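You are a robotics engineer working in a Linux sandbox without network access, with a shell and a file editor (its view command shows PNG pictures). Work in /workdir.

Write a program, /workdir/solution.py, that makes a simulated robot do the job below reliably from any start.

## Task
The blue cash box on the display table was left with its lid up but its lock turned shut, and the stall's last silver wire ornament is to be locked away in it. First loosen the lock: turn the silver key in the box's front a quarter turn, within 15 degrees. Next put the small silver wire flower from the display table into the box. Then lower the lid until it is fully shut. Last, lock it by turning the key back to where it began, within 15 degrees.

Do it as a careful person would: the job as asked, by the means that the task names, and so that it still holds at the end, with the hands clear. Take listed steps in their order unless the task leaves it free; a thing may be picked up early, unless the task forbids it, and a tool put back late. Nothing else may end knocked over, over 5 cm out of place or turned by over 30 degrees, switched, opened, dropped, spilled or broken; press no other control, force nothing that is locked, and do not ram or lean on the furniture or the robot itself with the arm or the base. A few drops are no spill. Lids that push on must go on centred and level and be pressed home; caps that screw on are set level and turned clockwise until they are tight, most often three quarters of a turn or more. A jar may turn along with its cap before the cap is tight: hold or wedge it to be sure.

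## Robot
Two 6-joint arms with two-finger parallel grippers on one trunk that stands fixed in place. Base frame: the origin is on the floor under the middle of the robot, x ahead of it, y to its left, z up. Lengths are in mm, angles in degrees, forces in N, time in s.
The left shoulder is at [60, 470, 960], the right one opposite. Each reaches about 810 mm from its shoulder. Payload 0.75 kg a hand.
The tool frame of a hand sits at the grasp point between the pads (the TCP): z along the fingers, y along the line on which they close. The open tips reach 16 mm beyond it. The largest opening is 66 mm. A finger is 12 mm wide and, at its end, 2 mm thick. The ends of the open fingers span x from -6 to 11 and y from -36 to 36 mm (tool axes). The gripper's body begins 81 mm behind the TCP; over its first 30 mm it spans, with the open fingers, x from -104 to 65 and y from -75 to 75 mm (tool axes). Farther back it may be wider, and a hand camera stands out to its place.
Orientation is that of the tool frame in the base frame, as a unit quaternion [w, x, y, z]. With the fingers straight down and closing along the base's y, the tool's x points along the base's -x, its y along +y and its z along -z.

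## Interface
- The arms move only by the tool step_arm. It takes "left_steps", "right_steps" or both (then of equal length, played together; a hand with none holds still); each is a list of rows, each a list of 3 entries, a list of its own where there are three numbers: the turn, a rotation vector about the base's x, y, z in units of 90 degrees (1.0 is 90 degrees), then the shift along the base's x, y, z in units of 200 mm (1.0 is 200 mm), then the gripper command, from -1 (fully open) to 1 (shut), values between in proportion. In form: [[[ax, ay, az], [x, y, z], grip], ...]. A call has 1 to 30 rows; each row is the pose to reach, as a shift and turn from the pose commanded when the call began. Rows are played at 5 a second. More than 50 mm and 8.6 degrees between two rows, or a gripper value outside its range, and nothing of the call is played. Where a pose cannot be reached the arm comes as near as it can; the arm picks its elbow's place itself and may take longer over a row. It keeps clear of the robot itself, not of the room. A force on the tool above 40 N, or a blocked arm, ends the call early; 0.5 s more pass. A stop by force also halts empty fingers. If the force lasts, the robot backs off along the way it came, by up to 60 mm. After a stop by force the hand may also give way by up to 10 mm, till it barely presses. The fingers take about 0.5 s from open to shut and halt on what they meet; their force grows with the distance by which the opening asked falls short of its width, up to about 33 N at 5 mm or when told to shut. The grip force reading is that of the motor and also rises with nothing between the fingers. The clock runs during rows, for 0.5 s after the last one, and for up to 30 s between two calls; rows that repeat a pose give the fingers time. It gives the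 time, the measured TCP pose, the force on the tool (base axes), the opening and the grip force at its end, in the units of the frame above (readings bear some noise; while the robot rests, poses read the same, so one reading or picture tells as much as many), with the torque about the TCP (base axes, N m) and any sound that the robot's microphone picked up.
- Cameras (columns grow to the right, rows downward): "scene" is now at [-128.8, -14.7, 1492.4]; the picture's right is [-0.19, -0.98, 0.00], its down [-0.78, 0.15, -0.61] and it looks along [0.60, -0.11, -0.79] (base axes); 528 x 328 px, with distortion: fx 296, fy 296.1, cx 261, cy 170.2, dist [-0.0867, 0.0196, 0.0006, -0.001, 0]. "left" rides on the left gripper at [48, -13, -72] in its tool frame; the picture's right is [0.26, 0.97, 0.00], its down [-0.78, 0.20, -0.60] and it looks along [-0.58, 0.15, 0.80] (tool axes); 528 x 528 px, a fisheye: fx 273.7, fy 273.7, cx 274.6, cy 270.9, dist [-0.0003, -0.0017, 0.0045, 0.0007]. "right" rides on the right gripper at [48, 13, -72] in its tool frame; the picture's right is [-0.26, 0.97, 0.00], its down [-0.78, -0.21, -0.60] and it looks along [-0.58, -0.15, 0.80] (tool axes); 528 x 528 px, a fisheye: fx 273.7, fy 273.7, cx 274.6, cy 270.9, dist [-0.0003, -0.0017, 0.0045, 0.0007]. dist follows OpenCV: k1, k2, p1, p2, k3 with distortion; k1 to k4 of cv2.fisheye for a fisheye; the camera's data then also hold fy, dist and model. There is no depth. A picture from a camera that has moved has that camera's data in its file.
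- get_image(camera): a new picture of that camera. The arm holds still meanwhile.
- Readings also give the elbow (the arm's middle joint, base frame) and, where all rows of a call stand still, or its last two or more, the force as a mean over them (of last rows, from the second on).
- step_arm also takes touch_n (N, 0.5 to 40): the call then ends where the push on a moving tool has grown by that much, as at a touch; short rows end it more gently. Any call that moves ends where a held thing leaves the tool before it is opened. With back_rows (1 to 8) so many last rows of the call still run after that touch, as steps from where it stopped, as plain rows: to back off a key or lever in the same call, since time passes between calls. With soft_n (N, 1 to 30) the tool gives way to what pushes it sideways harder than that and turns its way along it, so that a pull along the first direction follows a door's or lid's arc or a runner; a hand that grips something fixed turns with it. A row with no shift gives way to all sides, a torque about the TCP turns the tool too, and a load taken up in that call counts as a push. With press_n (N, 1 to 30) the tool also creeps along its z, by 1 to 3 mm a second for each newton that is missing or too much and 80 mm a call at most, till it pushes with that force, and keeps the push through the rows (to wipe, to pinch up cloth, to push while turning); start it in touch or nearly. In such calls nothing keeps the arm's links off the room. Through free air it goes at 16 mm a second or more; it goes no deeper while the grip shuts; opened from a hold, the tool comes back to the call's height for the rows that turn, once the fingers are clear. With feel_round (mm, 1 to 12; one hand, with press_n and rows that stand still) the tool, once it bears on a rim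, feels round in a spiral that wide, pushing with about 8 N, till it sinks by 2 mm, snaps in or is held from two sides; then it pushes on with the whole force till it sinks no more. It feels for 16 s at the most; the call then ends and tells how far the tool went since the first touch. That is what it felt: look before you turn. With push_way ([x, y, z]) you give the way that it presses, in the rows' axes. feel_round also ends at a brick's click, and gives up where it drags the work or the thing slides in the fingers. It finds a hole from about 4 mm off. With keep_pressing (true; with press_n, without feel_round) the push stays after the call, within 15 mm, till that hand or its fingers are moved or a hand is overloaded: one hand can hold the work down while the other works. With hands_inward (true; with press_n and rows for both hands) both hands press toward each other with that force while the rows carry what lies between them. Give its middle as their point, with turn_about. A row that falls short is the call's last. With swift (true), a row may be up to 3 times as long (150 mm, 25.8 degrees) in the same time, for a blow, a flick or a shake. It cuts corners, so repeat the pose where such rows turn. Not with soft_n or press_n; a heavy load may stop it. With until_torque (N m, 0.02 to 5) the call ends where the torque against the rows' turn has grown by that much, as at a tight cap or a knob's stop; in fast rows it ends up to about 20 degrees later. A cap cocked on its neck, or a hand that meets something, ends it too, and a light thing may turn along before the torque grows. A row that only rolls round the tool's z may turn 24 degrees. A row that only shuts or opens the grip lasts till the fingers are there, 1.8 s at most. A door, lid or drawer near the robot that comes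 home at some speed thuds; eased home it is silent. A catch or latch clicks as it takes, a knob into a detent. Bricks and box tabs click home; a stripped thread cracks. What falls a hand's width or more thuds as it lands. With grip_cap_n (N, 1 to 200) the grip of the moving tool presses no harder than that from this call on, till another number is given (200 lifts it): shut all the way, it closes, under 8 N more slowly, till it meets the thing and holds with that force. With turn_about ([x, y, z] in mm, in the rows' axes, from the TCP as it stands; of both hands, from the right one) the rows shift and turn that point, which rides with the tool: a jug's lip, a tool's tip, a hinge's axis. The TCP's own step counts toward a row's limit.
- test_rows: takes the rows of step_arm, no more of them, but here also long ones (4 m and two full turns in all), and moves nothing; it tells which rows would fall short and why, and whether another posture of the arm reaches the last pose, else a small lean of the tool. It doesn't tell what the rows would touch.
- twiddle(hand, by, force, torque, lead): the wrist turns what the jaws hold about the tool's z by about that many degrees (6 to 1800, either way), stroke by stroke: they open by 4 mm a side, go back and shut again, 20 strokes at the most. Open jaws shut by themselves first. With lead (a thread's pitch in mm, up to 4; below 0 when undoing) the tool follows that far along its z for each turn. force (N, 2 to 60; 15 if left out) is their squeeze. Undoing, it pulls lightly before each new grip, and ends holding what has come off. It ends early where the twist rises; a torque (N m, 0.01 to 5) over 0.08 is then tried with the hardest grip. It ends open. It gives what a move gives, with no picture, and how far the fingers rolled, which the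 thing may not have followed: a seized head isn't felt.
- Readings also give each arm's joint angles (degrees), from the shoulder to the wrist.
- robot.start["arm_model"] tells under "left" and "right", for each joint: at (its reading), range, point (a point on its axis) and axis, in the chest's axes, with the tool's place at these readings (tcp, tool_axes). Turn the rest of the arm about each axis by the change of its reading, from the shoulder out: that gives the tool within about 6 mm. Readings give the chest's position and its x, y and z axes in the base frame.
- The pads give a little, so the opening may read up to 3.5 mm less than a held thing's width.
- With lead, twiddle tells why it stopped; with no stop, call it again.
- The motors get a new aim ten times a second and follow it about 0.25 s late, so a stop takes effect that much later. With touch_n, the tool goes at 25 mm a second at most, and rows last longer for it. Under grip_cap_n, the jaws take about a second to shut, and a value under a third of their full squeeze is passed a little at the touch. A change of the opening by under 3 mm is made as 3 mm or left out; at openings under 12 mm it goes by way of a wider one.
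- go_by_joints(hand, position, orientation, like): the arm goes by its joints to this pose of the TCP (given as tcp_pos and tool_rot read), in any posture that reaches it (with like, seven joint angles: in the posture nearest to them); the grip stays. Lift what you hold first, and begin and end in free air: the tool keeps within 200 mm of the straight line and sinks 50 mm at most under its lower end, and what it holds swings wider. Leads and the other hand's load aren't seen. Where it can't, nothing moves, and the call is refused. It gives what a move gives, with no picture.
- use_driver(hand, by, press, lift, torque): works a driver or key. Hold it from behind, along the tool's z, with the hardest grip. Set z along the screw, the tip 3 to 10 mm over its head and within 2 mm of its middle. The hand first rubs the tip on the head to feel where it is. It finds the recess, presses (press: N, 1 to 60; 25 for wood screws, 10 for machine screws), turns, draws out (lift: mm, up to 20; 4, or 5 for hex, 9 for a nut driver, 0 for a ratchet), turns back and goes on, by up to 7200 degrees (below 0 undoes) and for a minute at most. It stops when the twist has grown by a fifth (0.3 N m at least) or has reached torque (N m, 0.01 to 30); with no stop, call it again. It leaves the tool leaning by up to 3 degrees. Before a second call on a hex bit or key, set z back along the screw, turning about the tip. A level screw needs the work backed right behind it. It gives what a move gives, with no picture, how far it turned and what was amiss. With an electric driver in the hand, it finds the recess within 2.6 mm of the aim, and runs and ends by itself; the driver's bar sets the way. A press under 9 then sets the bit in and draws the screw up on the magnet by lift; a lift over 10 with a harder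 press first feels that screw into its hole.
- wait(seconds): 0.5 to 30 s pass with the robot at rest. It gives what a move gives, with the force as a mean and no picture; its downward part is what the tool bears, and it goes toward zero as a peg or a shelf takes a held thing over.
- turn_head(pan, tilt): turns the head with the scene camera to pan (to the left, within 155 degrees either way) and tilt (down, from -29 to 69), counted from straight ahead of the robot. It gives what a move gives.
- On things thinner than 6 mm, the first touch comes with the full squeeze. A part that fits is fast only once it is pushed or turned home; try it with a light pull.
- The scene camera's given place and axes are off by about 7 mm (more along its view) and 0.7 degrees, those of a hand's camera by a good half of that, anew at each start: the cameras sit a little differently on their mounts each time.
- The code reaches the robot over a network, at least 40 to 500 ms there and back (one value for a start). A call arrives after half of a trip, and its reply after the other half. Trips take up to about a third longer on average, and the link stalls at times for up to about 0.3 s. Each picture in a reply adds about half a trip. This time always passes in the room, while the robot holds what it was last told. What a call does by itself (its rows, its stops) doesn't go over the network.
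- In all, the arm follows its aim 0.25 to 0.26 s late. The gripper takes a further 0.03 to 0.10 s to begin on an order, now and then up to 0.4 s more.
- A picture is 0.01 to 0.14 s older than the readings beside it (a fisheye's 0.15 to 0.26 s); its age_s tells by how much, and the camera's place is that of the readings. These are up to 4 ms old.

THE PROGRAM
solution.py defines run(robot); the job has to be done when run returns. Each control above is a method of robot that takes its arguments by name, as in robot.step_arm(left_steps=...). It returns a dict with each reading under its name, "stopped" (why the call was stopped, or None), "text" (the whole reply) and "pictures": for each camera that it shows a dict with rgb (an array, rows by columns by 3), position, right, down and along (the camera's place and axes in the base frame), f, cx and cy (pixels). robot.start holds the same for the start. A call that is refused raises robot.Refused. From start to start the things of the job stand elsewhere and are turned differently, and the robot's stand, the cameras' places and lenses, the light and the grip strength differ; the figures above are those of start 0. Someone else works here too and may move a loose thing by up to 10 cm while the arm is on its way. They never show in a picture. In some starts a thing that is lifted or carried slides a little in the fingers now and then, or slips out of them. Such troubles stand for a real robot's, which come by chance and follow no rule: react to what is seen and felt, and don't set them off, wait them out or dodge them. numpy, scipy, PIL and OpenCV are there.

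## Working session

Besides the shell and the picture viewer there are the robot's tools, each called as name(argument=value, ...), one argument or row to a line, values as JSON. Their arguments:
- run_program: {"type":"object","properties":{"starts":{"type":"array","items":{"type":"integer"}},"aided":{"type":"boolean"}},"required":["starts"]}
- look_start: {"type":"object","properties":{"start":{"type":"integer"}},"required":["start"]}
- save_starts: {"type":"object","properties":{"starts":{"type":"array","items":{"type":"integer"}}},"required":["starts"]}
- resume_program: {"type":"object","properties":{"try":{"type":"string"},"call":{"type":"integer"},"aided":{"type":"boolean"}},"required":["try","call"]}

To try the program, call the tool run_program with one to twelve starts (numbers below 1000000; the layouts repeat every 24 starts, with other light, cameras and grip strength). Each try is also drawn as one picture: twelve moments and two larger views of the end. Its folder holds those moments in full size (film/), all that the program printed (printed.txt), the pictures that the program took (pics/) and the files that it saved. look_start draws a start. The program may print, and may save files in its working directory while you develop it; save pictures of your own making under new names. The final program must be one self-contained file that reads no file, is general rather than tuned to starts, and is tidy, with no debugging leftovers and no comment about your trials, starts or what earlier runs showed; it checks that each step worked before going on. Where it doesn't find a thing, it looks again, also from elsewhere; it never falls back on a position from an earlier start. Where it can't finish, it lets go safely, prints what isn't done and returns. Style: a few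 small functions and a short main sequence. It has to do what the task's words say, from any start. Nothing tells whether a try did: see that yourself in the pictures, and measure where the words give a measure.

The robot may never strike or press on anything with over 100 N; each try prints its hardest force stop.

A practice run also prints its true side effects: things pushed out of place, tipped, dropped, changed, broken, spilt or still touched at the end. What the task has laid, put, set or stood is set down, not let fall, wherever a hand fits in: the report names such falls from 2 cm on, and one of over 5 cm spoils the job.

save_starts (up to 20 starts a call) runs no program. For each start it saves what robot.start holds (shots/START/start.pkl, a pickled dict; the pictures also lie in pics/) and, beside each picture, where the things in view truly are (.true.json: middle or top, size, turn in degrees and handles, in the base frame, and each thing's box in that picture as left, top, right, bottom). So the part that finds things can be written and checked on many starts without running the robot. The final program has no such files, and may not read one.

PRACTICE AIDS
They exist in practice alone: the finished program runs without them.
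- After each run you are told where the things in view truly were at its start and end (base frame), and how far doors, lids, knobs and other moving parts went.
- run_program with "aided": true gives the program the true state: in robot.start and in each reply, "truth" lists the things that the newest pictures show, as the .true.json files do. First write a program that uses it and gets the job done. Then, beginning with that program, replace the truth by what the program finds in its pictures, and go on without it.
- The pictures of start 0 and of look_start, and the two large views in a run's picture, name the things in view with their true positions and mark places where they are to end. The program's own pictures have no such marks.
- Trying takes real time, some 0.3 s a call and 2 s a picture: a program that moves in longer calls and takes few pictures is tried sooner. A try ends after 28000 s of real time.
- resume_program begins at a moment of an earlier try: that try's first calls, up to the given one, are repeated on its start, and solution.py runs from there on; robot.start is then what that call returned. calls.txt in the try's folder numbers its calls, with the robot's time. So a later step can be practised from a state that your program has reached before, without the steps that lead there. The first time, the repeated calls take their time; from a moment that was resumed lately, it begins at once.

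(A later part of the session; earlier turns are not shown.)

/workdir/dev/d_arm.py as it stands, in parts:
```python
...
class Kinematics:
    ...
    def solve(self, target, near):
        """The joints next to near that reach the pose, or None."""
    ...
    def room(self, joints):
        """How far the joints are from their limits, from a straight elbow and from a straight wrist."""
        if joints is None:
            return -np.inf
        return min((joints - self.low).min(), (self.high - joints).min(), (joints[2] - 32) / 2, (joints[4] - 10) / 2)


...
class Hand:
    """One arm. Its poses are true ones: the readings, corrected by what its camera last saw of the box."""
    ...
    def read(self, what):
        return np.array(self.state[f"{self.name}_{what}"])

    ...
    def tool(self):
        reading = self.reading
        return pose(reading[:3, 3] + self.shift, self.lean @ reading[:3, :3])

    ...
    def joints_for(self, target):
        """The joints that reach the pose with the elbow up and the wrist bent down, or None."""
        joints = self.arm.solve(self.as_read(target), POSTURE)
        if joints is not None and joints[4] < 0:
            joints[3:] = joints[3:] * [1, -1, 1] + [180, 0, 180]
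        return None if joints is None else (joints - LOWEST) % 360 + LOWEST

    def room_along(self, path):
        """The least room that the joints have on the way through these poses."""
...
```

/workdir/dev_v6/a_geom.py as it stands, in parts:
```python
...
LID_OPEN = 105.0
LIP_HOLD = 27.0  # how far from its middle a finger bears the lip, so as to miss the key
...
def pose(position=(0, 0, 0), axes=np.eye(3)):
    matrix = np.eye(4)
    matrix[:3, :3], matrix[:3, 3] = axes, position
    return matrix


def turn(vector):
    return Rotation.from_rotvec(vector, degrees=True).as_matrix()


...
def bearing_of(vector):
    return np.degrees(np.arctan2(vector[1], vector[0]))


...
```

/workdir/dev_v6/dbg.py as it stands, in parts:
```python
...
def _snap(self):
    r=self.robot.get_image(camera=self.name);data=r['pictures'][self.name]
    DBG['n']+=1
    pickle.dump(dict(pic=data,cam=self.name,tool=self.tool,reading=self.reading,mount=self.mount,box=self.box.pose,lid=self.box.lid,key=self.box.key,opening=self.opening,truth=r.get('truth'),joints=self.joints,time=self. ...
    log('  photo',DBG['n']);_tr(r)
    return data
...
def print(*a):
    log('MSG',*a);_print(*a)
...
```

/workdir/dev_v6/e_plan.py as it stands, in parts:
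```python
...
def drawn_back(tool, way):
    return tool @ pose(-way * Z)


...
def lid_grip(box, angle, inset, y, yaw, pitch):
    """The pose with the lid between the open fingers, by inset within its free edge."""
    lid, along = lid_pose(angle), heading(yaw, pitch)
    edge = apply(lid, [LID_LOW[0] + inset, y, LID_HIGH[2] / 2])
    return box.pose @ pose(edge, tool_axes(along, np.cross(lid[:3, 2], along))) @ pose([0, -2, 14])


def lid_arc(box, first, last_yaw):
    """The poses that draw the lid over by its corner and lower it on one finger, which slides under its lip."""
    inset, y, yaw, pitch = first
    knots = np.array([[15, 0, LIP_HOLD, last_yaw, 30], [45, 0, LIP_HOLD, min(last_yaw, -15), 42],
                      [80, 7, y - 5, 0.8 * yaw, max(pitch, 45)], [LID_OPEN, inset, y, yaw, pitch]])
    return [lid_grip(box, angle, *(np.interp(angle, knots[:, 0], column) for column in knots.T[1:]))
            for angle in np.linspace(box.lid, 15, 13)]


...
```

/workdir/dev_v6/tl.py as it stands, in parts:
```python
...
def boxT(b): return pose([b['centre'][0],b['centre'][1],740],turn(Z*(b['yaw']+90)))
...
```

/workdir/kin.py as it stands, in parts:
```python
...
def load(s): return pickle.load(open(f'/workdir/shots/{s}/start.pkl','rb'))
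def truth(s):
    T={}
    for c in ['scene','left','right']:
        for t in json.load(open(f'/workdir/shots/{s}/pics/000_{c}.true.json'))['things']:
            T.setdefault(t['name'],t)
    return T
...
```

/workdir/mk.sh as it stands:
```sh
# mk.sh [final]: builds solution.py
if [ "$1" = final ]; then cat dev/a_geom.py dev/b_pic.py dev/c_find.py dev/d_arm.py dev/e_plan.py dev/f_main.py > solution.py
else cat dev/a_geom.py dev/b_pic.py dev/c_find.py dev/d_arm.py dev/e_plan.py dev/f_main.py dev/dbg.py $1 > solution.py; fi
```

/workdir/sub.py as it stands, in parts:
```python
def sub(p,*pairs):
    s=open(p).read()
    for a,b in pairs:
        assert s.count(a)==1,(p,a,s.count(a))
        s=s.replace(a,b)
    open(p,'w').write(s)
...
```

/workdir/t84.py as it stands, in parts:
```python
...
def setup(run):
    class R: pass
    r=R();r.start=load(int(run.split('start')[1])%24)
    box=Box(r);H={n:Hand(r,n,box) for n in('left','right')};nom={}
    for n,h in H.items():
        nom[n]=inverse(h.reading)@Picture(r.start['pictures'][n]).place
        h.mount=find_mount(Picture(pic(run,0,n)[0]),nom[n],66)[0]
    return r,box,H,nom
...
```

```bash
cd /workdir && cat kin.py dev/tl.py; cat > t97.py <<'E'
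exec(open('t84.py').read().split("if __name__")[0])
r,box,H,nom=setup('040_start1032')
box.pose=pose([656.9,25.6,740],turn(Z*42))
h=H['left']
firsts = [(13, 95, -20, 55), (13, 102, -30, 48), (14, 108, -40, 40), (16, 110, -50, 32), (20, 112, -45, 25),(20, 112, -60, 25), (24, 114, -55, 10), (20, 116, -70, 15)]
for first in firsts[2:6]:
  for ly in (-28,-50):
    arc=lid_arc(box,first,ly);path=[drawn_back(arc[0],100)]+arc
    j=h.joints_for(path[0]);print(first,ly)
    for s in path:
        j=h.arm.solve(s,j) if j is not None else None
        print('   ',None if j is None else (j.round(),round(h.arm.room(j),1)),s[:3,3],round(bearing_of(s[:3,2])))
E
python t97.py | head -70; python - <<'E'
import pickle;m=pickle.load(open('/workdir/boxmoves.pkl','rb'));print(type(m),len(m));print(m if len(m)<80 else m[:80])
E
```

```text
import numpy as np, pickle, json
from scipy.spatial.transform import Rotation as Rot
from scipy.optimize import least_squares
def load(s): return pickle.load(open(f'/workdir/shots/{s}/start.pkl','rb'))
def truth(s):
    T={}
    for c in ['scene','left','right']:
        for t in json.load(open(f'/workdir/shots/{s}/pics/000_{c}.true.json'))['things']:
            T.setdefault(t['name'],t)
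    return T
class Arm:
    def __init__(s,start,hand):
        m=start['arm_model'][hand]
        s.at=np.array(m['at']);s.rng=np.array(m['range']);s.pt=np.array(m['point']);s.ax=np.array(m['axis'])
        s.tcp=np.array(m['tcp']);s.R=np.array(m['tool_axes']).T
        s.c=np.array(start['chest position'])
    def fk(s,q,pts=False):
        R=np.eye(3);t=np.zeros(3);P=[]
        for i in range(7):
            P.append(R@s.pt[i]+t+s.c)
            if i==2: continue
            Ri=Rot.from_rotvec(s.ax[i]/np.linalg.norm(s.ax[i])*np.radians(q[i]-s.at[i])).as_matrix()
            t=t+R@(s.pt[i]-Ri@s.pt[i]);R=R@Ri
        if pts: return P
        return R@s.tcp+t+s.c,R@s.R
    def ik(s,p,R,q0=None):
        idx=[0,1,3,4,5,6]
        q0=s.at.copy() if q0 is None else np.array(q0,float)
        def f(x):
            q=np.zeros(7);q[idx]=x
            a,B=s.fk(q)
            return np.r_[a-p,200*Rot.from_matrix(B@R.T).as_rotvec()]
        r=least_squares(f,np.clip(q0[idx],s.rng[idx,0]+.1,s.rng[idx,1]-.1),bounds=(s.rng[idx,0],s.rng[idx,1]))
        q=np.zeros(7);q[idx]=r.x
        return q,np.linalg.norm(r.fun)
def frame(z,x):
    z=np.array(z,float);z/=np.linalg.norm(z);x=np.array(x,float);x=x-z*(x@z);x/=np.linalg.norm(x)
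    return np.c_[x,np.cross(z,x),z]
import pickle,glob,sys,time
sys.path.insert(0,'/workdir')
from mont import mont
from PIL import Image,ImageDraw
import numpy as np
np.set_printoptions(precision=2,suppress=True,linewidth=200)
def toolT(d,h):
    w,x,y,z=d[h+'_tool_rot'];return pose(d[h+'_tcp_pos'],Rotation.from_quat([x,y,z,w]).as_matrix())
def boxT(b): return pose([b['centre'][0],b['centre'][1],740],turn(Z*(b['yaw']+90)))
def show(pic,pts=(),S=1,crop=None,mask=False,lines=(),col=(255,0,0),gamma=1):
    a=pic.rgb.copy()
    if gamma!=1: a=255*(a/255)**gamma
    if mask: a[pic.free==0]*=[1,.6,.6]
    im=Image.fromarray(a.astype(np.uint8));im=im.resize((im.width*S,im.height*S),Image.BICUBIC);D=ImageDraw.Draw(im)
    for u,v in (np.array(pts).reshape(-1,2)+.5)*S-.5: D.ellipse([u-1,v-1,u+1,v+1],fill=col)
    for L in lines: D.line([tuple(x) for x in (np.array(L)+.5)*S-.5],fill=(255,255,0))
    if crop: im=im.crop([c*S for c in crop])
    return np.array(im)
(14, 108, -40, 40) -28
    (array([ 34.,  30.,  72., -43.,  42.,  35.]), np.float64(16.1)) [622.3 195.3 995.5] 2
    (array([ 30.,  49.,  52., -38.,  41.,  28.]), np.float64(9.9)) [698.8 198.  931.2] 2
    (array([ 32.,  48.,  50., -38.,  46.,  19.]), np.float64(8.9)) [685.  184.5 938.7] 4
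    (array([ 34.,  49.,  48., -38.,  51.,  13.]), np.float64(7.8)) [670.4 170.2 943.6] 7
    (array([ 37.,  50.,  45., -38.,  57.,   7.]), np.float64(6.5)) [655.1 155.4 945.9] 9
    (array([ 39.,  53.,  38., -38.,  62.,   4.]), np.float64(3.1)) [646.5 132.8 945.3] 11
    (array([ 42.,  60.,  25., -38.,  68.,  -1.]), np.float64(-3.6)) [641.4 106.5 941.7] 11
    None [636.7  80.6 935.2] 12
    None [632.7  55.3 926. ] 13
    None [629.6  30.8 914. ] 14
    None [618.1  20.2 899.1] 14
    None [608.2  11.1 882.2] 14
    None [600.    3.5 863.6] 14
    None [593.7  -2.3 843.8] 14
(14, 108, -40, 40) -50
    (array([ 34.,  30.,  72., -43.,  42.,  35.]), np.float64(16.1)) [622.3 195.3 995.5] 2
    (array([ 30.,  49.,  52., -38.,  41.,  28.]), np.float64(9.9)) [698.8 198.  931.2] 2
    (array([ 32.,  48.,  50., -38.,  46.,  19.]), np.float64(8.9)) [685.  184.5 938.7] 4
    (array([ 34.,  49.,  48., -38.,  51.,  13.]), np.float64(7.8)) [670.4 170.2 943.6] 7
    (array([ 37.,  50.,  45., -38.,  57.,   7.]), np.float64(6.5)) [655.1 155.4 945.9] 9
    (array([ 39.,  51.,  42., -37.,  58.,   5.]), np.float64(5.1)) [646.6 132.2 945.3] 7
    (array([ 40.,  53.,  39., -37.,  57.,   2.]), np.float64(3.5)) [641.6 105.1 941.8] 4
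    (array([ 42.,  56.,  35., -36.,  56.,  -1.]), np.float64(1.5)) [636.9  78.3 935.3] 0
    (array([ 44.,  60.,  30., -35.,  56.,  -5.]), np.float64(-1.1)) [632.8  52.2 926.1] -4
    (array([ 45.,  66.,  21., -32.,  57., -11.]), np.float64(-5.7)) [629.6  26.8 914.2] -8
    (array([ 47.,  62.,  33., -40.,  49.,  -6.]), np.float64(0.3)) [618.1  16.1 899.2] -8
    (array([ 49.,  61.,  39., -48.,  45.,  -2.]), np.float64(3.4)) [608.2   6.8 882.3] -8
    (array([ 50.,  62.,  43., -57.,  42.,   2.]), np.float64(5.3)) [600.1  -0.8 863.7] -8
    (array([ 51.,  64.,  45., -65.,  41.,   6.]), np.float64(6.2)) [593.8  -6.7 843.8] -8
(16, 110, -50, 32) -28
    (array([ 32.,  24.,  89., -62.,  23.,  65.]), np.float64(6.3)) [614.2 208.8 984.2] -8
    (array([ 28.,  43.,  66., -51.,  22.,  51.]), np.float64(5.9)) [698.2 197.  931.2] -8
    (array([ 30.,  43.,  63., -44.,  30.,  33.]), np.float64(10.1)) [684.4 183.9 938.6] -5
    (array([ 33.,  44.,  59., -39.,  39.,  20.]), np.float64(13.4)) [669.6 170.  943.6] -2
    (array([ 35.,  45.,  54., -36.,  47.,  10.]), np.float64(11.1)) [654.  155.4 946. ] 1
    (array([ 38.,  48.,  47., -36.,  53.,   5.]), np.float64(7.6)) [645.4 132.8 945.4] 4
    (array([ 41.,  55.,  36., -38.,  60.,   2.]), np.float64(2.2)) [640.7 106.6 941.7] 6
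    None [636.3  80.6 935.3] 9
    None [632.5  55.3 926. ] 11
    None [629.6  30.8 914. ] 14
    None [618.1  20.2 899.1] 14
    None [608.2  11.1 882.2] 14
    None [600.    3.5 863.6] 14
    None [593.7  -2.3 843.8] 14
(16, 110, -50, 32) -50
    (array([ 32.,  24.,  89., -62.,  23.,  65.]), np.float64(6.3)) [614.2 208.8 984.2] -8
    (array([ 28.,  43.,  66., -51.,  22.,  51.]), np.float64(5.9)) [698.2 197.  931.2] -8
    (array([ 30.,  43.,  63., -44.,  30.,  33.]), np.float64(10.1)) [684.4 183.9 938.6] -5
    (array([ 33.,  44.,  59., -39.,  39.,  20.]), np.float64(13.4)) [669.6 170.  943.6] -2
    (array([ 35.,  45.,  54., -36.,  47.,  10.]), np.float64(11.1)) [654.  155.4 946. ] 1
    (array([ 37.,  47.,  50., -35.,  50.,   5.]), np.float64(8.9)) [645.4 132.3 945.4] 1
    (array([ 40.,  50.,  45., -35.,  51.,   3.]), np.float64(6.7)) [640.7 105.1 941.8] -2
    (array([ 42.,  54.,  40., -35.,  52.,  -1.]), np.float64(4.0)) [636.3  78.4 935.4] -4
    (array([ 43.,  58.,  33., -34.,  53.,  -5.]), np.float64(0.5)) [632.5  52.2 926.1] -6
    (array([ 45.,  66.,  20., -32.,  57., -11.]), np.float64(-5.8)) [629.6  26.8 914.2] -8
    (array([ 47.,  62.,  33., -40.,  49.,  -6.]), np.float64(0.3)) [618.1  16.1 899.2] -8
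    (array([ 49.,  61.,  39., -48.,  45.,  -2.]), np.float64(3.4)) [608.2   6.8 882.3] -8
    (array([ 50.,  62.,  43., -57.,  42.,   2.]), np.float64(5.3)) [600.1  -0.8 863.7] -8
    (array([ 51.,  64.,  45., -65.,  41.,   6.]), np.float64(6.2)) [593.8  -6.7 843.8] -8
(20, 112, -45, 25) -28
    (array([ 35.,  26.,  93., -91.,  29., 101.]), np.float64(9.4)) [606.7 203.5 971.2] -3
    (array([ 30.,  44.,  70., -81.,  24.,  88.]), np.float64(7.2)) [697.2 198.7 928.9] -3
    (array([ 32.,  44.,  65., -61.,  31.,  53.]), np.float64(10.6)) [683.7 186.1 936.8] 0
    (array([ 34.,  44.,  60., -48.,  40.,  28.]), np.float64(13.9)) [668.8 172.3 942.4] 2
    (array([ 36.,  46.,  53., -39.,  50.,  12.]), np.float64(10.4)) [652.8 157.7 945.7] 5
    (array([ 39.,  50.,  45., -38.,  57.,   5.]), np.float64(6.4)) [644.3 134.7 945.3] 7
    (array([ 41.,  56.,  33., -38.,  63.,   1.]), np.float64(0.7)) [639.8 108.  941.7] 9
    None [635.7  81.6 935.2] 11
    None [632.2  55.8 926. ] 12
<class 'list'> 32
[array([21.,  0.,  5.]), array([-71.,  -9.,  11.]), array([24., 54., -6.]), array([51.,  2.,  4.]), array([28., -9.,  6.]), array([ 35., -58.,  15.]), array([ 27., -47.,   8.]), array([29., 44., -6.]), array([ 81., -35.,  12.]), array([ 44., -11.,   9.]), array([ 58., -21.,  12.]), array([ 6., 14., -4.]), array([ 50., -59.,   9.]), array([ 4., 19., -8.]), array([ 67., -45.,  10.]), array([ 58., -15.,  11.]), array([ 47., -41.,   9.]), array([ 26., -16.,   5.]), array([32.,  9.,  2.]), array([45., 25.,  4.]), array([ 37., -19.,   8.]), array([52., -5.,  9.]), array([ 55., -61.,  10.]), array([ 35., -35.,   8.]), array([53., -5., 11.]), array([ 57., -53.,  11.]), array([ 47., -76.,  11.]), array([ 66., -29.,  14.]), array([ 60., -48.,  14.]), array([ 62., -49.,  14.]), array([ 63., -47.,  14.]),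 array([ 51., -51.,  10.])]Exception ignored on flushing sys.stdout:
BrokenPipeError: [Errno 32] Broken pipe
```

View /workdir/runs/040_start1038/film.png

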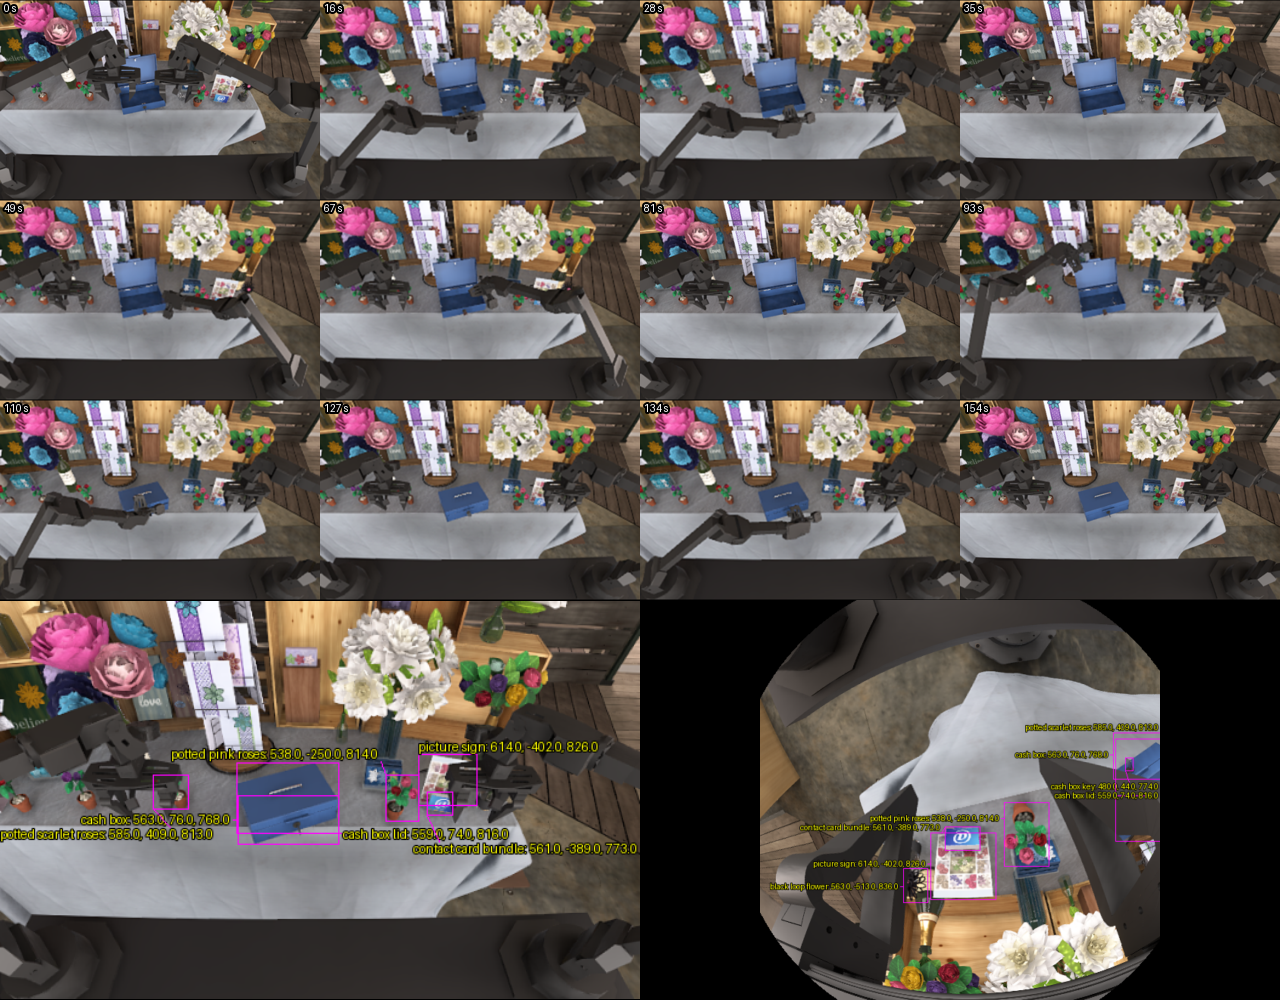

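```bash
cd /workdir && cat > t98.py <<'E'
exec(open('t84.py').read().split("if __name__")[0])
from kin import truth
r,box,H,nom=setup('040_start1032');h=H['left']
L=[]
for s in range(24):
    b=truth(s)['cash box'];L.append(boxT(b))
print(np.array([[*l[:2,3],bearing_of(l[:3,0])] for l in L]).round().tolist())
M=pickle.load(open('boxmoves.pkl','rb'))
def arc2(box, first, last_yaw, y45, p45=42):
    inset, y, yaw, pitch = first
    knots = np.array([[15, 0, LIP_HOLD, last_yaw, 30],[22.5, 0, LIP_HOLD, last_yaw, 33], [45, 0, y45, min(last_yaw, -15), p45],
                      [80, 7, y - 5, 0.8 * yaw, max(pitch, 45)], [LID_OPEN, inset, y, yaw, pitch]])
    return [lid_grip(box, angle, *(np.interp(angle, knots[:, 0], column) for column in knots.T[1:]))
            for angle in np.linspace(box.lid, 15, 13)]
firsts = [(14, 108, -40, 40), (16, 110, -50, 32), (20, 112, -45, 25),(20, 112, -60, 25), (24, 114, -55, 10), (20, 116, -70, 15)]
def best(**k):
    return max(h.room_along([drawn_back(a[0],100)]+a) for a in (arc2(box,f,ly,**k) for f in firsts for ly in (-28,-44,-50)))
rng=np.random.default_rng(0)
res=[]
for l in [L[i] for i in (0,3,4,8,12,23)]:
    for m in [M[i] for i in (5,8,12,14,22,26,29)]:
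        box.pose=pose([m[0],m[1],0])@l@pose(axes=turn(Z*m[2]))
        x=[best(y45=27),best(y45=60),best(y45=80),best(y45=60,p45=34)]
        print(box.pose[:2,3],round(bearing_of(box.pose[:3,0])),np.array(x))
E
python t98.py
```

```text
[[591.0, 58.0, 30.0], [569.0, 124.0, 10.0], [586.0, 95.0, 20.0], [582.0, 60.0, 24.0], [582.0, 74.0, 10.0], [586.0, 145.0, 20.0], [578.0, 87.0, 15.0], [586.0, 95.0, 20.0], [586.0, 95.0, 20.0], [593.0, 103.0, 18.0], [586.0, 95.0, 20.0], [586.0, 95.0, 20.0], [593.0, 110.0, 34.0], [586.0, 145.0, 20.0], [586.0, 95.0, 20.0], [586.0, 95.0, 20.0], [568.0, 147.0, 12.0], [586.0, 95.0, 20.0], [586.0, 95.0, 20.0], [582.0, 155.0, 24.0], [586.0, 128.0, 30.0], [574.0, 109.0, 14.0], [586.0, 145.0, 20.0], [641.0, 97.0, 33.0]]
[626.   0.] 45 [-inf  0.9  0.8  0.8]
[672.  23.] 42 [-inf  0.5  0.4  0.4]
[641.  -1.] 39 [-inf  4.7  4.7  4.7]
[658.  13.] 40 [-inf  3.7  3.7  3.7]
[646.  -3.] 40 [-inf  1.6  1.5  1.5]
[638. -18.] 41 [-inf -4.8 -4.8 -4.7]
[653.   9.] 44 [-inf -2.4 -2.4 -2.4]
[617.   2.] 39 [3.5 9.9 9.9 9.9]
[663.  25.] 36 [-1.4  4.2  4.2  4.2]
[632.   1.] 33 [3.2 7.4 7.4 7.4]
[649.  15.] 34 [1.8 5.9 5.9 5.9]
[637.  -1.] 34 [0.4 5.9 5.9 5.9]
[629. -16.] 35 [-4.2  5.4  5.4  5.4]
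[644.  11.] 38 [-1.1  6.8  6.8  6.8]
[617.  16.] 25 [8.7 8.7 8.7 8.7]
[663.  39.] 22 [5.  5.2 5.2 5.2]
[632.  15.] 19 [4.7 8.2 8.2 8.2]
[649.  29.] 20 [4.4 5.7 5.7 5.7]
[637.  13.] 20 [5.4 8.  8.  8. ]
[629.  -2.] 21 [6.5 6.5 6.5 6.5]
[644.  25.] 24 [6. 6. 6. 6.]
[621.  37.] 35 [10.4 10.8 10.8 10.8]
[667.  60.] 32 [5.9 5.9 5.9 5.9]
[636.  36.] 29 [9.2 9.2 9.2 9.2]
[653.  50.] 30 [7.1 7.1 7.1 7.1]
[641.  34.] 30 [8.1 8.3 8.3 8.3]
[633.  19.] 31 [8.3 9.1 9.1 9.1]
[648.  46.] 34 [ 9.  10.5 10.5 10.5]
[628.  52.] 49 [ 6.6 10.2 10.2 10.2]
[674.  75.] 46 [2.7 9.4 9.5 9.4]
[643.  51.] 43 [ 7.  12.5 12.5 12.5]
[660.  65.] 44 [ 5.5 11.6 11.6 11.6]
[648.  49.] 44 [ 4.7 10.6 10.6 10.6]
[640.  34.] 45 [1.9 7.8 7.8 7.8]
[655.  61.] 48 [2.9 8.3 8.3 8.3]
[676.  39.] 48 [-inf -6.2 -6.1 -6.1]
[722.  62.] 45 [-inf -inf -inf -inf]
[691.  38.] 42 [-inf -0.4 -0.4 -0.4]
[708.  52.] 43 [-inf -3.4 -3.3 -3.3]
[696.  36.] 43 [-inf -6.4 -6.4 -6.4]
[688.  21.] 44 [-inf -inf -inf -inf]
[703.  48.] 47 [-inf -inf -inf -inf]
```

```bash
cd /workdir && python - <<'E'
s=open('t98.py').read()
s=s.replace("x=[best(y45=27),best(y45=60),best(y45=80),best(y45=60,p45=34)]","x=[best(y45=27),best(y45=27,p45=33),best(y45=27,p45=27),best(y45=27,p45=22),best(y45=50,p45=27)]").replace("(0,3,4,8,12,23)","(0,3,12,23)").replace("[22.5, 0, LIP_HOLD, last_yaw, 33], ","")
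open('t98.py','w').write(s)
E
python t98.py | tail -28
```

```text
[626.   0.] 45 [-inf  1.5  1.5  1.5  1.6]
[672.  23.] 42 [-inf  -2.   2.   2.   2.]
[641.  -1.] 39 [-inf  3.   5.7  5.7  5.7]
[658.  13.] 40 [-inf  1.6  4.9  4.9  4.9]
[646.  -3.] 40 [-inf -0.2  2.9  2.9  2.9]
[638. -18.] 41 [-inf -6.5 -2.6 -2.7 -2.6]
[653.   9.] 44 [-inf -3.  -0.9 -0.9 -0.9]
[617.   2.] 39 [ 3.5  9.  10.5 10.5 10.5]
[663.  25.] 36 [-1.4  4.2  4.2  4.2  4.2]
[632.   1.] 33 [3.2 7.4 7.4 7.4 7.4]
[649.  15.] 34 [1.8 5.9 5.9 5.9 5.9]
[637.  -1.] 34 [0.4 5.9 5.9 5.9 5.9]
[629. -16.] 35 [-4.2  4.8  5.4  5.4  5.4]
[644.  11.] 38 [-1.1  6.2  6.8  6.8  6.8]
[628.  52.] 49 [ 6.6 10.3 10.3 10.3 10.3]
[674.  75.] 46 [ 2.7  8.4 10.1 10.1 10.1]
[643.  51.] 43 [ 7.  11.7 13.  13.  12.6]
[660.  65.] 44 [ 5.5 10.5 12.  12.  12. ]
[648.  49.] 44 [ 4.7  9.8 11.  11.  11. ]
[640.  34.] 45 [1.9 7.6 8.3 8.3 8.3]
[655.  61.] 48 [2.9 8.3 8.7 8.7 8.7]
[676.  39.] 48 [-inf -6.  -3.9 -3.9 -3.9]
[722.  62.] 45 [-inf -inf -inf -inf -inf]
[691.  38.] 42 [-inf -4.5  1.3  1.5  1.5]
[708.  52.] 43 [-inf -inf -1.4 -0.7 -0.7]
[696.  36.] 43 [-inf -inf -2.9 -2.9 -2.9]
[688.  21.] 44 [-inf -inf -inf -inf -inf]
[703.  48.] 47 [-inf -inf -inf -inf -inf]
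```

```bash
cd /workdir && python - <<'E'
from sub import sub
sub('dev/e_plan.py',('''    knots = np.array([[15, 0, LIP_HOLD, last_yaw, 30], [45, 0, LIP_HOLD, min(last_yaw, -15), 42],
''','''    mid_pitch = np.interp(last_yaw, [-50, -28], [27, 42])
    knots = np.array([[15, 0, LIP_HOLD, last_yaw, 30], [45, 0, LIP_HOLD, min(last_yaw, -15), mid_pitch],
'''))
E
cat dev/hk5.py | cut -c1-200; cat runs/040_start1038/calls.txt | sed -n 50,90p | tr '\n' ';'
cat > t99.py <<'E'
# how far the box was shifted between the photos round the lid's arc, in aided dbg runs
import glob,re,ast,numpy as np
rows=[]
for f in sorted(glob.glob('runs/0[23]*/log.txt')):
    L=open(f).read().split('\n');idx=[i for i,l in enumerate(L) if '> plan_lid' in l]
    if not idx: continue
    T=[]
    for l in L[idx[0]:]:
        if 'TRUTH' in l:
            d=ast.literal_eval(l.split('TRUTH')[1].strip())
            if 'sh box' in d: T.append((*d['sh box'][0][:2],d['sh box'][1],d.get('ox lid',[np.nan])[0]))
        if 'plan_key' in l and T: 
            T.append(None)
    if None not in T: continue
    k=T.index(None)
    if k+1>=len(T): continue
    A=np.array(T[:k]+[T[k+1]]);D=A[:,:3]-A[0,:3]
    rows.append((np.hypot(*D[-1,:2]),f.split('/')[1],L[idx[0]].split('plan_lid')[1][:28],[(int(round(np.hypot(*d[:2]))),int(a)if a==a else None) for d,a in zip(D,A[:,3])],D[-1]))
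rows.sort(key=lambda r:-r[0])
print(len(rows),np.percentile([r[0] for r in rows],[50,75,90,95,100]))
for r in rows[:25]: print(r[1:])
E
python t99.py
```

```text
# hook: resume after unlocking
_S={'arm_model': {'left': {'at': [50.54, 9.47, 0.0, 75.49, 0.02, 95.71, 50.53], 'range': [[-175.0, 175.0], [-104.0, 70.0], [0.0, 0.0], [2.0, 178.0], [-175.0, 175.0], [-105.0, 126.0], [-175.0, 175.0]],
_run=run
def run(robot):
    for k,v in _S.items(): robot.start.setdefault(k,v)
    robot.start.setdefault('pictures',{})
    for n in('left','right'):
        if n not in robot.start['pictures']: robot.start['pictures'][n]=robot.get_image(camera=n)['pictures'][n]
    log(list(robot.start))
    _run(robot)
_tk=turn_key
def turn_key(hands,box,goal):
    if goal==90: box.key=90;return
    _tk(hands,box,goal)
50 67.8 s get_image;51 69.7 s step_arm;52 71.3 s step_arm;53 73.3 s step_arm;54 75.4 s step_arm;55 75.4 s get_image;56 77.2 s step_arm;57 80.3 s go_by_joints;58 81.3 s turn_head;59 81.4 s get_image;60 85.8 s go_by_joints;61 87.0 s step_arm;62 87.0 s get_image;63 88.2 s step_arm;64 90.1 s go_by_joints;65 90.9 s step_arm;66 90.9 s get_image;67 91.9 s step_arm;68 93.0 s step_arm;69 93.1 s get_image;70 94.0 s step_arm;71 96.2 s step_arm;72 98.8 s step_arm;73 102.8 s step_arm;74 104.3 s step_arm;75 105.7 s step_arm;76 107.5 s step_arm;77 109.1 s step_arm;78 110.2 s step_arm;79 111.4 s step_arm;80 113.4 s step_arm;81 114.9 s step_arm;82 115.9 s step_arm;83 117.3 s step_arm;84 119.3 s go_by_joints;85 120.3 s turn_head;86 120.4 s get_image;87 126.9 s turn_head;88 126.9 s get_image;89 130.6 s go_by_joints;90 130.6 s get_image;80 [1.20710678 2.23606798 3.16227766 3.63740575 5.        ]
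('033_start362', ' ((13, 102, -30, 48), -5) (0', [(0, 105), (0, 105), (0, 105), (0, 105), (0, 5), (5, 0)], array([-3., -4.,  2.]))
('033_start368', ' ((13, 95, -20, 55), -5) (0.', [(0, 105), (0, 105), (0, 105), (0, 105), (1, 7), (5, 0)], array([-3., -4.,  2.]))
('027_start295', ' ((13, 102, -30, 48), -5) (0', [(0, 105), (0, 105), (0, 105), (0, 105), (1, 5), (4, 0)], array([-2., -4.,  1.]))
('026_start287', ' ((14, 108, -40, 40), -50) (', [(0, 105), (0, 105), (0, 105), (0, 105), (1, 7), (4, 0)], array([ 3., -3.,  2.]))
('023_start248', ' ((13, 102, -30, 48), -5) (0', [(0, 105), (0, 105), (0, 105), (0, 105), (0, 7), (4, 0), (4, 0)], array([-2., -3.,  1.]))
('028_start325', ' ((13, 95, -20, 55), -5) (0.', [(0, 105), (0, 105), (0, 105), (0, 105), (0, 8), (4, 0)], array([-2., -3.,  2.]))
('028_start331', ' ((13, 95, -20, 55), -5) (0.', [(0, 105), (0, 105), (0, 105), (0, 105), (0, 6), (4, 0)], array([-2., -3.,  1.]))
('024_start252', ' ((13, 95, -20, 55), -5) (0.', [(0, 105), (0, 105), (0, 105), (0, 105), (0, 5), (3, 0), (3, 0)], array([-1., -3.,  1.]))
('024_start263', ' ((13, 102, -30, 48), -5) (0', [(0, 105), (0, 105), (0, 105), (0, 105), (0, 6), (3, 0), (3, 0)], array([-1., -3.,  2.]))
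('027_start290', ' ((13, 95, -20, 55), -5) (0.', [(0, 105), (0, 105), (0, 105), (0, 105), (0, 7), (3, 0)], array([-1., -3.,  1.]))
('028_start315', ' ((13, 95, -20, 55), -5) (0.', [(0, 105), (0, 105), (0, 105), (0, 105), (0, 8), (3, 0)], array([-1., -3.,  2.]))
('027_start294', ' ((13, 102, -30, 48), -5) (0', [(0, 105), (0, 105), (0, 105), (0, 105), (1, 6), (3, 0)], array([-2., -2.,  1.]))
('027_start298', ' ((13, 102, -30, 48), -5) (0', [(0, 105), (0, 105), (0, 105), (0, 105), (0, 6), (3, 0)], array([-2., -2.,  1.]))
('028_start313', ' ((13, 95, -20, 55), -5) (0.', [(0, 105), (0, 105), (0, 105), (0, 105), (1, 7), (3, 0)], array([-2., -2.,  1.]))
('024_start254', ' ((13, 102, -30, 48), -5) (0', [(0, 105), (0, 105), (0, 105), (0, 105), (0, 6), (2, 0), (2, 0)], array([-1., -2.,  1.]))
('024_start262', ' ((13, 102, -30, 48), -5) (0', [(0, 105), (0, 105), (0, 105), (0, 105), (1, 6), (2, 0), (2, 0)], array([-1., -2.,  1.]))
('027_start293', ' ((13, 95, -20, 55), -5) (0.', [(0, 105), (0, 105), (0, 105), (0, 105), (0, 7), (2, 0)], array([-1., -2.,  1.]))
('027_start305', ' ((13, 102, -30, 48), -5) (0', [(0, 105), (0, 105), (0, 105), (0, 105), (0, 7), (2, 0)], array([-1., -2.,  1.]))
('028_start320', ' ((13, 102, -30, 48), -5) (0', [(0, 105), (0, 105), (0, 105), (0, 105), (0, 5), (2, 0)], array([-1., -2.,  1.]))
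('028_start321', ' ((13, 102, -30, 48), -5) (0', [(0, 105), (0, 105), (0, 105), (0, 105), (0, 6), (2, 0)], array([-1., -2.,  2.]))
('028_start335', ' ((13, 102, -30, 48), -5) (0', [(0, 105), (0, 105), (0, 105), (0, 105), (0, 6), (2, 0)], array([-1., -2.,  1.]))
('033_start342', ' ((13, 102, -30, 48), -5) (0', [(0, 105), (0, 105), (0, 105), (0, 105), (0, 7), (2, 0)], array([-1., -2.,  1.]))
('033_start350', ' ((13, 102, -30, 48), -5) (0', [(0, 105), (0, 105), (0, 105), (0, 105), (0, 5), (2, 0)], array([-1., -2.,  1.]))
('033_start374', ' ((13, 102, -30, 48), -5) (0', [(0, 105), (0, 105), (0, 105), (0, 105), (1, 5), (2, 0)], array([-1., -2.,  1.]))
('023_start250', ' ((14, 108, -40, 40), -5) (0', [(0, 105), (0, 105), (0, 105), (0, 105), (1, 5), (2, 0), (2, 0)], array([ 0., -2.,  0.]))
```

```bash
cd /workdir && cat > mkhook.py <<'E'
# mkhook.py START out [lid]: resume hook that skips to the lid step and logs the truth after each move of the slip-out
import sys
from kin import load
s=load(int(sys.argv[1])%24)
S={k:s[k] for k in('arm_model','chest position','chest axes')}
open(sys.argv[2],'w').write(f'''# hook: resume at the lid
_S={S!r}
_run=run
def run(robot):
    for k,v in _S.items(): robot.start.setdefault(k,v)
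    robot.start.setdefault('pictures',{{}})
    for n in('left','right'):
        if n not in robot.start['pictures']: robot.start['pictures'][n]=robot.get_image(camera=n)['pictures'][n]
    _run(robot)
_tk=turn_key
def turn_key(hands,box,goal,**k):
    if goal==90 and not k: box.key=90;return
    if goal==90 or LOCK: _tk(hands,box,goal,**k)
def stow_flower(box,flower): pass
LOCK=False
_tm=Hand.try_move
def _htm(self,*a,**k):
    r=_tm(self,*a,**k)
    if len(self.box.possible_lids)>1 and self.tool[2,3]<850: _snap(self)
    return r
Hand.try_move=_htm
''')
E
python mkhook.py 1038 dev/hk8.py && sh mk.sh dev/hk8.py && python -c "import solution"
```

```text
(no output)
```

resume_program(
  try="040_start1038",
  call=57,
  aided=true,
)

```text
start 1038: the program ran to its end; ended at 133 s after 48 calls; force stops 0; side effects: none; picture: runs/041_start1038/film.png
truly, at the start (base frame, mm): cash box key middle [491.0, 66.0, 774.0], turned to 0.0 degrees (shut 0.0, open 90.0); wire flower middle [594.0, -158.0, 762.0], turned 78.0 degrees; cash box middle [578.0, 87.0, 768.0], turned -75.0 degrees; cash box lid middle [702.0, 121.0, 874.0], turned to 105.0 degrees (shut 0.0, open 105.0); potted pink roses middle [538.0, -250.0, 814.0], turned -90.0 degrees
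truly, at the end (base frame, mm): cash box key middle [490.0, 69.0, 768.0], turned to 89.7 degrees (shut 0.0, open 90.0); cash box middle [577.0, 88.0, 768.0], turned -75.0 degrees; cash box lid middle [573.0, 87.0, 816.0], turned to -0.0 degrees (shut 0.0, open 105.0); potted pink roses middle [538.0, -250.0, 814.0], turned -90.0 degrees; black loop flower middle [563.0, -513.0, 836.0], turned -89.0 degrees; contact card bundle middle [561.0, -389.0, 773.0], turned -104.0 degrees; picture sign middle [614.0, -402.0, 826.0], turned -104.0 degrees; potted scarlet roses middle [585.0, 409.0, 813.0], turned -90.0 degrees; business card stand middle [561.0, -389.0, 760.0], turned -104.0 degrees
truly, parts that move: cash box key turns from 0 (shut) to 90 (open) degrees: 0 at the start, 0 to 89.7 on the way, 89.7 at the end; cash box lid turns from 0 (shut) to 105 (open) degrees: 105 at the start, -0 to 105 on the way, -0 at the end; card spinner carousel turns from 0 (shut) to 360 (open) degrees: 0 at the start, 0 to 0 on the way, 0 at the end
```

```bash
cd /workdir && grep -v "  fit" runs/041_start1038/log.txt | sed "s/'flower'.*'sh box'/'sh box'/; s/, ' roses'.*//" | cut -c1-230; cat runs/041_start1038/calls.txt | sed -n 56,110p | tr '\n' ';'
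```

```text
  locate [567.7 102.4 740. ] 15.1 105.0 (1.3s)
  locate [567.3 102.2 740. ] 15.1 105.0 (1.2s)
  locate [567.6 102.2 740. ] 15.1 105.0 (1.2s)
  > plan_lid ((13, 95, -20, 55), -5) (0.4s)
  [90.8] l go_by_joints  box-rel [-64.6  31.9 145.4] q [ 55.  37.  89. -75.  55.  25.] w 65.5 0.0 F [-10.  14.   3.] M [ 0.1 -0.1  0.3]  
  [91.8] l step_arm  box-rel [-110.8   29.4  134.2] q [ 61.  36.  94. -76.  58.  32.] w 65.5 0.0 F [ 10. -15.  -8.] M [-0.2  0.3 -0.2]  
  photo 1
    TRUTH {'ox key': [89.4], 'sh box': [[577.0, 88.0, 768.0], -75.0, 0], 'ox lid': [105.0]
  [93.0] l step_arm  box-rel [-122.5   28.5  199.4] q [ 61.  30.  92. -71.  60.  22.] w 65.5 0.1 F [ 0.  3. -9.] M [-0.2  0.1 -0.3]  
  [94.8] l go_by_joints  box-rel [ 84.5 114.5 269.3] q [ 27.  36.  54. -15.  64. -34.] w 65.5 0.1 F [-24.  12.  -7.] M [-0.  -0.2 -0. ]  
  [95.6] l step_arm  box-rel [ 91.  110.4 270.6] q [ 26.  37.  51. -15.  64. -34.] w 65.5 0.0 F [-23.  11.  -6.] M [0.1 0.4 0.1]  
  photo 2
    TRUTH {'ox key': [89.4], 'sh box': [[577.0, 88.0, 768.0], -75.0, 0], 'ox lid': [105.0]
  [96.6] l step_arm  box-rel [ 93.5 110.8 270.9] q [ 26.  36.  53. -11.  60. -38.] w 65.5 0.1 F [ 28. -15.   4.] M [0.2 0.3 0.1]  
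  [97.8] l step_arm  box-rel [117.6 104.9 230.6] q [ 25.  43.  49. -10.  57. -39.] w 65.5 0.1 F [-26.  11.  -4.] M [0.2 0.3 0.1]  
  photo 3
    TRUTH {'ox key': [89.4], 'sh box': [[577.0, 88.0, 768.0], -75.0, 0], 'ox lid': [105.0]
  [98.8] l step_arm  box-rel [119.1 100.8 229.9] q [ 24.  46.  43.  -8.  60. -40.] w 65.5 0.0 F [-29.  12.  -5.] M [-0.1 -0.3 -0. ]  
  [100.9] l step_arm  box-rel [144.7  91.8 187.4] q [ 23.  57.  31.  -8.  62. -41.] w 65.5 0.0 F [-33.  15.  -5.] M [-0.1 -0.4 -0. ]  
  photo 4
    TRUTH {'ox key': [89.4], 'sh box': [[577.0, 88.0, 768.0], -75.0, 0], 'ox lid': [105.0]
  [103.6] l step_arm  box-rel [ 44.1  64.3 203.1] q [ 34.  37.  66. -23.  46. -32.] w 65.5 0.0 F [ 23. -15.   0.] M [0.2 0.3 0.1]  
  [107.6] l step_arm  box-rel [-66.   29.5 103.6] q [ 54.  44.  85. -75.  54.  26.] w 65.9 0.6 F [-10.  16.   3.] M [-0.2  0.1 -0.3]  
  photo 5
    TRUTH {'ox key': [89.6], 'sh box': [[577.0, 88.0, 768.0], -75.0, 0], 'ox lid': [6.3]
  photo 6
    TRUTH {'ox key': [89.6], 'sh box': [[577.0, 88.0, 768.0], -75.0, 0], 'ox lid': [6.3]
  [109.3] l step_arm  box-rel [-83.   27.9 100.2] q [ 56.  44.  86. -73.  56.  27.] w 65.9 0.6 F [  9. -10.  -6.] M [-0.1  0.1 -0.2]  
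  photo 7
    TRUTH {'ox key': [89.6], 'sh box': [[577.0, 88.0, 768.0], -75.0, 0], 'ox lid': [3.3]
  [111.0] l step_arm  box-rel [-86.6  21.7 102.5] q [ 57.  44.  85. -73.  56.  27.] w 66.1 1.5 F [-9. 13.  2.] M [ 0.1 -0.   0.2]  
  photo 8
    TRUTH {'ox key': [89.6], 'sh box': [[577.0, 87.0, 768.0], -75.0, 0], 'ox lid': [3.4]
  [113.1] l step_arm  box-rel [-89.   24.2  98.3] q [ 57.  44.  86. -74.  56.  29.] w 65.9 1.4 F [ 2. -3.  2.] M [-0.2  0.2 -0.1]  
  photo 9
    TRUTH {'ox key': [89.7], 'sh box': [[577.0, 88.0, 768.0], -75.0, 0], 'ox lid': [1.7]
  [114.7] l step_arm  box-rel [-89.3  24.7  92.9] q [ 57.  45.  85. -73.  56.  28.] w 66.1 0.9 F [-11.  14.   4.] M [ 0.1 -0.1 -0. ]  
  photo 10
    TRUTH {'ox key': [89.7], 'sh box': [[577.0, 88.0, 768.0], -75.0, 0], 'ox lid': [-0.0]
  [116.0] l step_arm  box-rel [-88.6  24.1  92.4] q [ 57.  45.  86. -74.  56.  29.] w 65.5 0.0 F [ 2. -4.  4.] M [ 0.2 -0.   0.3]  
  photo 11
    TRUTH {'ox key': [89.7], 'sh box': [[577.0, 88.0, 768.0], -75.0, 0], 'ox lid': [-0.0]
  [118.1] l step_arm  box-rel [-92.1  25.7  87.5] q [ 57.  45.  86. -75.  55.  30.] w 65.5 0.0 F [ 1. -1.  6.] M [ 0.  -0.   0.1]  
  photo 12
    TRUTH {'ox key': [89.7], 'sh box': [[577.0, 88.0, 768.0], -75.0, 0], 'ox lid': [-0.0]
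  [119.7] l step_arm  box-rel [-93.6  24.4  84.4] q [ 58.  46.  86. -74.  56.  30.] w 65.5 0.0 F [-8. 14.  5.] M [-0.2  0.1 -0.4]  
  photo 13
    TRUTH {'ox key': [89.7], 'sh box': [[577.0, 88.0, 768.0], -75.0, 0], 'ox lid': [-0.0]
  [121.4] l step_arm  box-rel [-122.4   26.5  102.1] q [ 61.  42.  89. -72.  59.  31.] w 65.5 0.0 F [  9. -15.  -9.] M [-0.1  0.1 -0.4]  
  photo 14
    TRUTH {'ox key': [89.7], 'sh box': [[577.0, 88.0, 768.0], -75.0, 0], 'ox lid': [-0.0]
  [122.5] l step_arm  box-rel [-160.9   28.1  126.3] q [ 66.  38.  92. -70.  62.  31.] w 65.5 0.0 F [  9. -16.  -8.] M [-0.2  0.1 -0.3]  
  [123.8] l step_arm  box-rel [-164.8   27.3  236.6] q [ 66.  27.  87. -63.  69.  15.] w 65.5 0.0 F [-1.  2. -8.] M [-0.2 -0.  -0.3]  
  [125.8] l go_by_joints  box-rel [-224.3  262.2  302.9] q [ 38. -14. 108.   0.  87.  37.] w 65.5 0.0 F [10. -9.  3.] M [-0.2 -0.3 -0. ]  
  locate [564.6 101.7 740. ] 15.3 0 (4.4s)
  locate [565.5 101.8 740. ] 15.4 0 (1.2s)
56 77.2 s step_arm;57 80.3 s go_by_joints;58 80.3 s get_image;59 80.4 s get_image;60 82.0 s turn_head;61 82.1 s get_image;62 84.5 s turn_head;63 84.5 s get_image;64 86.9 s turn_head;65 86.9 s get_image;66 90.8 s go_by_joints;67 91.8 s step_arm;68 91.8 s get_image;69 93.0 s step_arm;70 94.8 s go_by_joints;71 95.6 s step_arm;72 95.7 s get_image;73 96.6 s step_arm;74 97.8 s step_arm;75 97.8 s get_image;76 98.8 s step_arm;77 100.9 s step_arm;78 101.0 s get_image;79 103.6 s step_arm;80 107.6 s step_arm;81 107.6 s get_image;82 107.7 s get_image;83 109.3 s step_arm;84 109.4 s get_image;85 111.0 s step_arm;86 111.1 s get_image;87 113.1 s step_arm;88 113.1 s get_image;89 114.7 s step_arm;90 114.8 s get_image;91 116.0 s step_arm;92 116.1 s get_image;93 118.1 s step_arm;94 118.1 s get_image;95 119.7 s step_arm;96 119.8 s get_image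;97 121.4 s step_arm;98 121.5 s get_image;99 122.5 s step_arm;100 123.8 s step_arm;101 125.8 s go_by_joints;102 126.9 s turn_head;103 126.9 s get_image;104 132.4 s turn_head;105 132.5 s get_image;
```

```bash
cd /workdir && cat > solution.py <<'E'
def run(robot):
    r = robot.get_image(camera="left")
    for t in r.get("truth") or []:
        if "box" in t["name"]:
            print(t["name"], t.get("centre"), t.get("yaw"), t.get("now"))
    print([(k, robot.start[k]) for k in ("left_tcp_pos", "left_tool_rot", "left_gripper_width", "left_force")])
E
```

```text
(no output)
```

resume_program(
  try="040_start1038",
  call=73,
  aided=true,
)

```text
start 1038: the program ran to its end; ended at 103 s after 1 calls; force stops 0; side effects: cash box lid is still touched; picture: runs/042_start1038/film.png
truly, at the start (base frame, mm): cash box key middle [491.0, 66.0, 774.0], turned to 0.0 degrees (shut 0.0, open 90.0); wire flower middle [594.0, -158.0, 762.0], turned 78.0 degrees; cash box middle [578.0, 87.0, 768.0], turned -75.0 degrees; cash box lid middle [702.0, 121.0, 874.0], turned to 105.0 degrees (shut 0.0, open 105.0); potted pink roses middle [538.0, -250.0, 814.0], turned -90.0 degrees
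truly, at the end (base frame, mm): cash box key middle [479.0, 47.0, 768.0], turned to 89.6 degrees (shut 0.0, open 90.0); cash box middle [563.0, 76.0, 768.0], turned -68.0 degrees; cash box lid middle [565.0, 77.0, 832.0], turned to 10.8 degrees (shut 0.0, open 105.0); teal flower card middle [799.0, 231.0, 867.0], turned -90.0 degrees; potted scarlet roses middle [585.0, 409.0, 813.0], turned -90.0 degrees; potted pink roses middle [538.0, -250.0, 814.0], turned -90.0 degrees; blue card pack middle [657.0, -220.0, 787.0], turned -98.0 degrees; blue card pack middle [675.0, -222.0, 787.0], turned -98.0 degrees; green flower card middle [775.0, 289.0, 1019.0], turned -90.0 degrees; right acrylic card tray middle [675.0, -222.0, 785.0], turned -98.0 degrees; blue card pack middle [692.0, -225.0, 787.0], turned -98.0 degrees; card spinner middle [845.0, 259.0, 762.0], turned -90.0 degrees; black loop flower middle [563.0, -513.0, 836.0], turned -89.0 degrees; green and yellow flower card middle [854.0, 183.0, 1019.0], turned 30.0 degrees; teal and red flower card middle [844.0, 313.0, 867.0], turned 150.0 degrees; contact card bundle middle [561.0, -389.0, 773.0], turned -104.0 degrees
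truly, parts that move: cash box key turns from 0 (shut) to 90 (open) degrees: 0 at the start, 0 to 89.6 on the way, 89.6 at the end; cash box lid turns from 0 (shut) to 105 (open) degrees: 105 at the start, 10.8 to 105 on the way, 10.8 at the end; card spinner carousel turns from 0 (shut) to 360 (open) degrees: 0 at the start, 0 to 0 on the way, 0 at the end
cash box key [479.0, 47.0, 768.0] None 89.6
cash box [563.0, 76.0, 768.0] -68.0 None
cash box lid [565.0, 77.0, 832.0] None 10.9
[('left_tcp_pos', [511.5, 118.2, 838.7]), ('left_tool_rot', [0.295, 0.552, 0.679, 0.384]), ('left_gripper_width', 65.9), ('left_force', [-10.0, 15.7, 3.5])]
```

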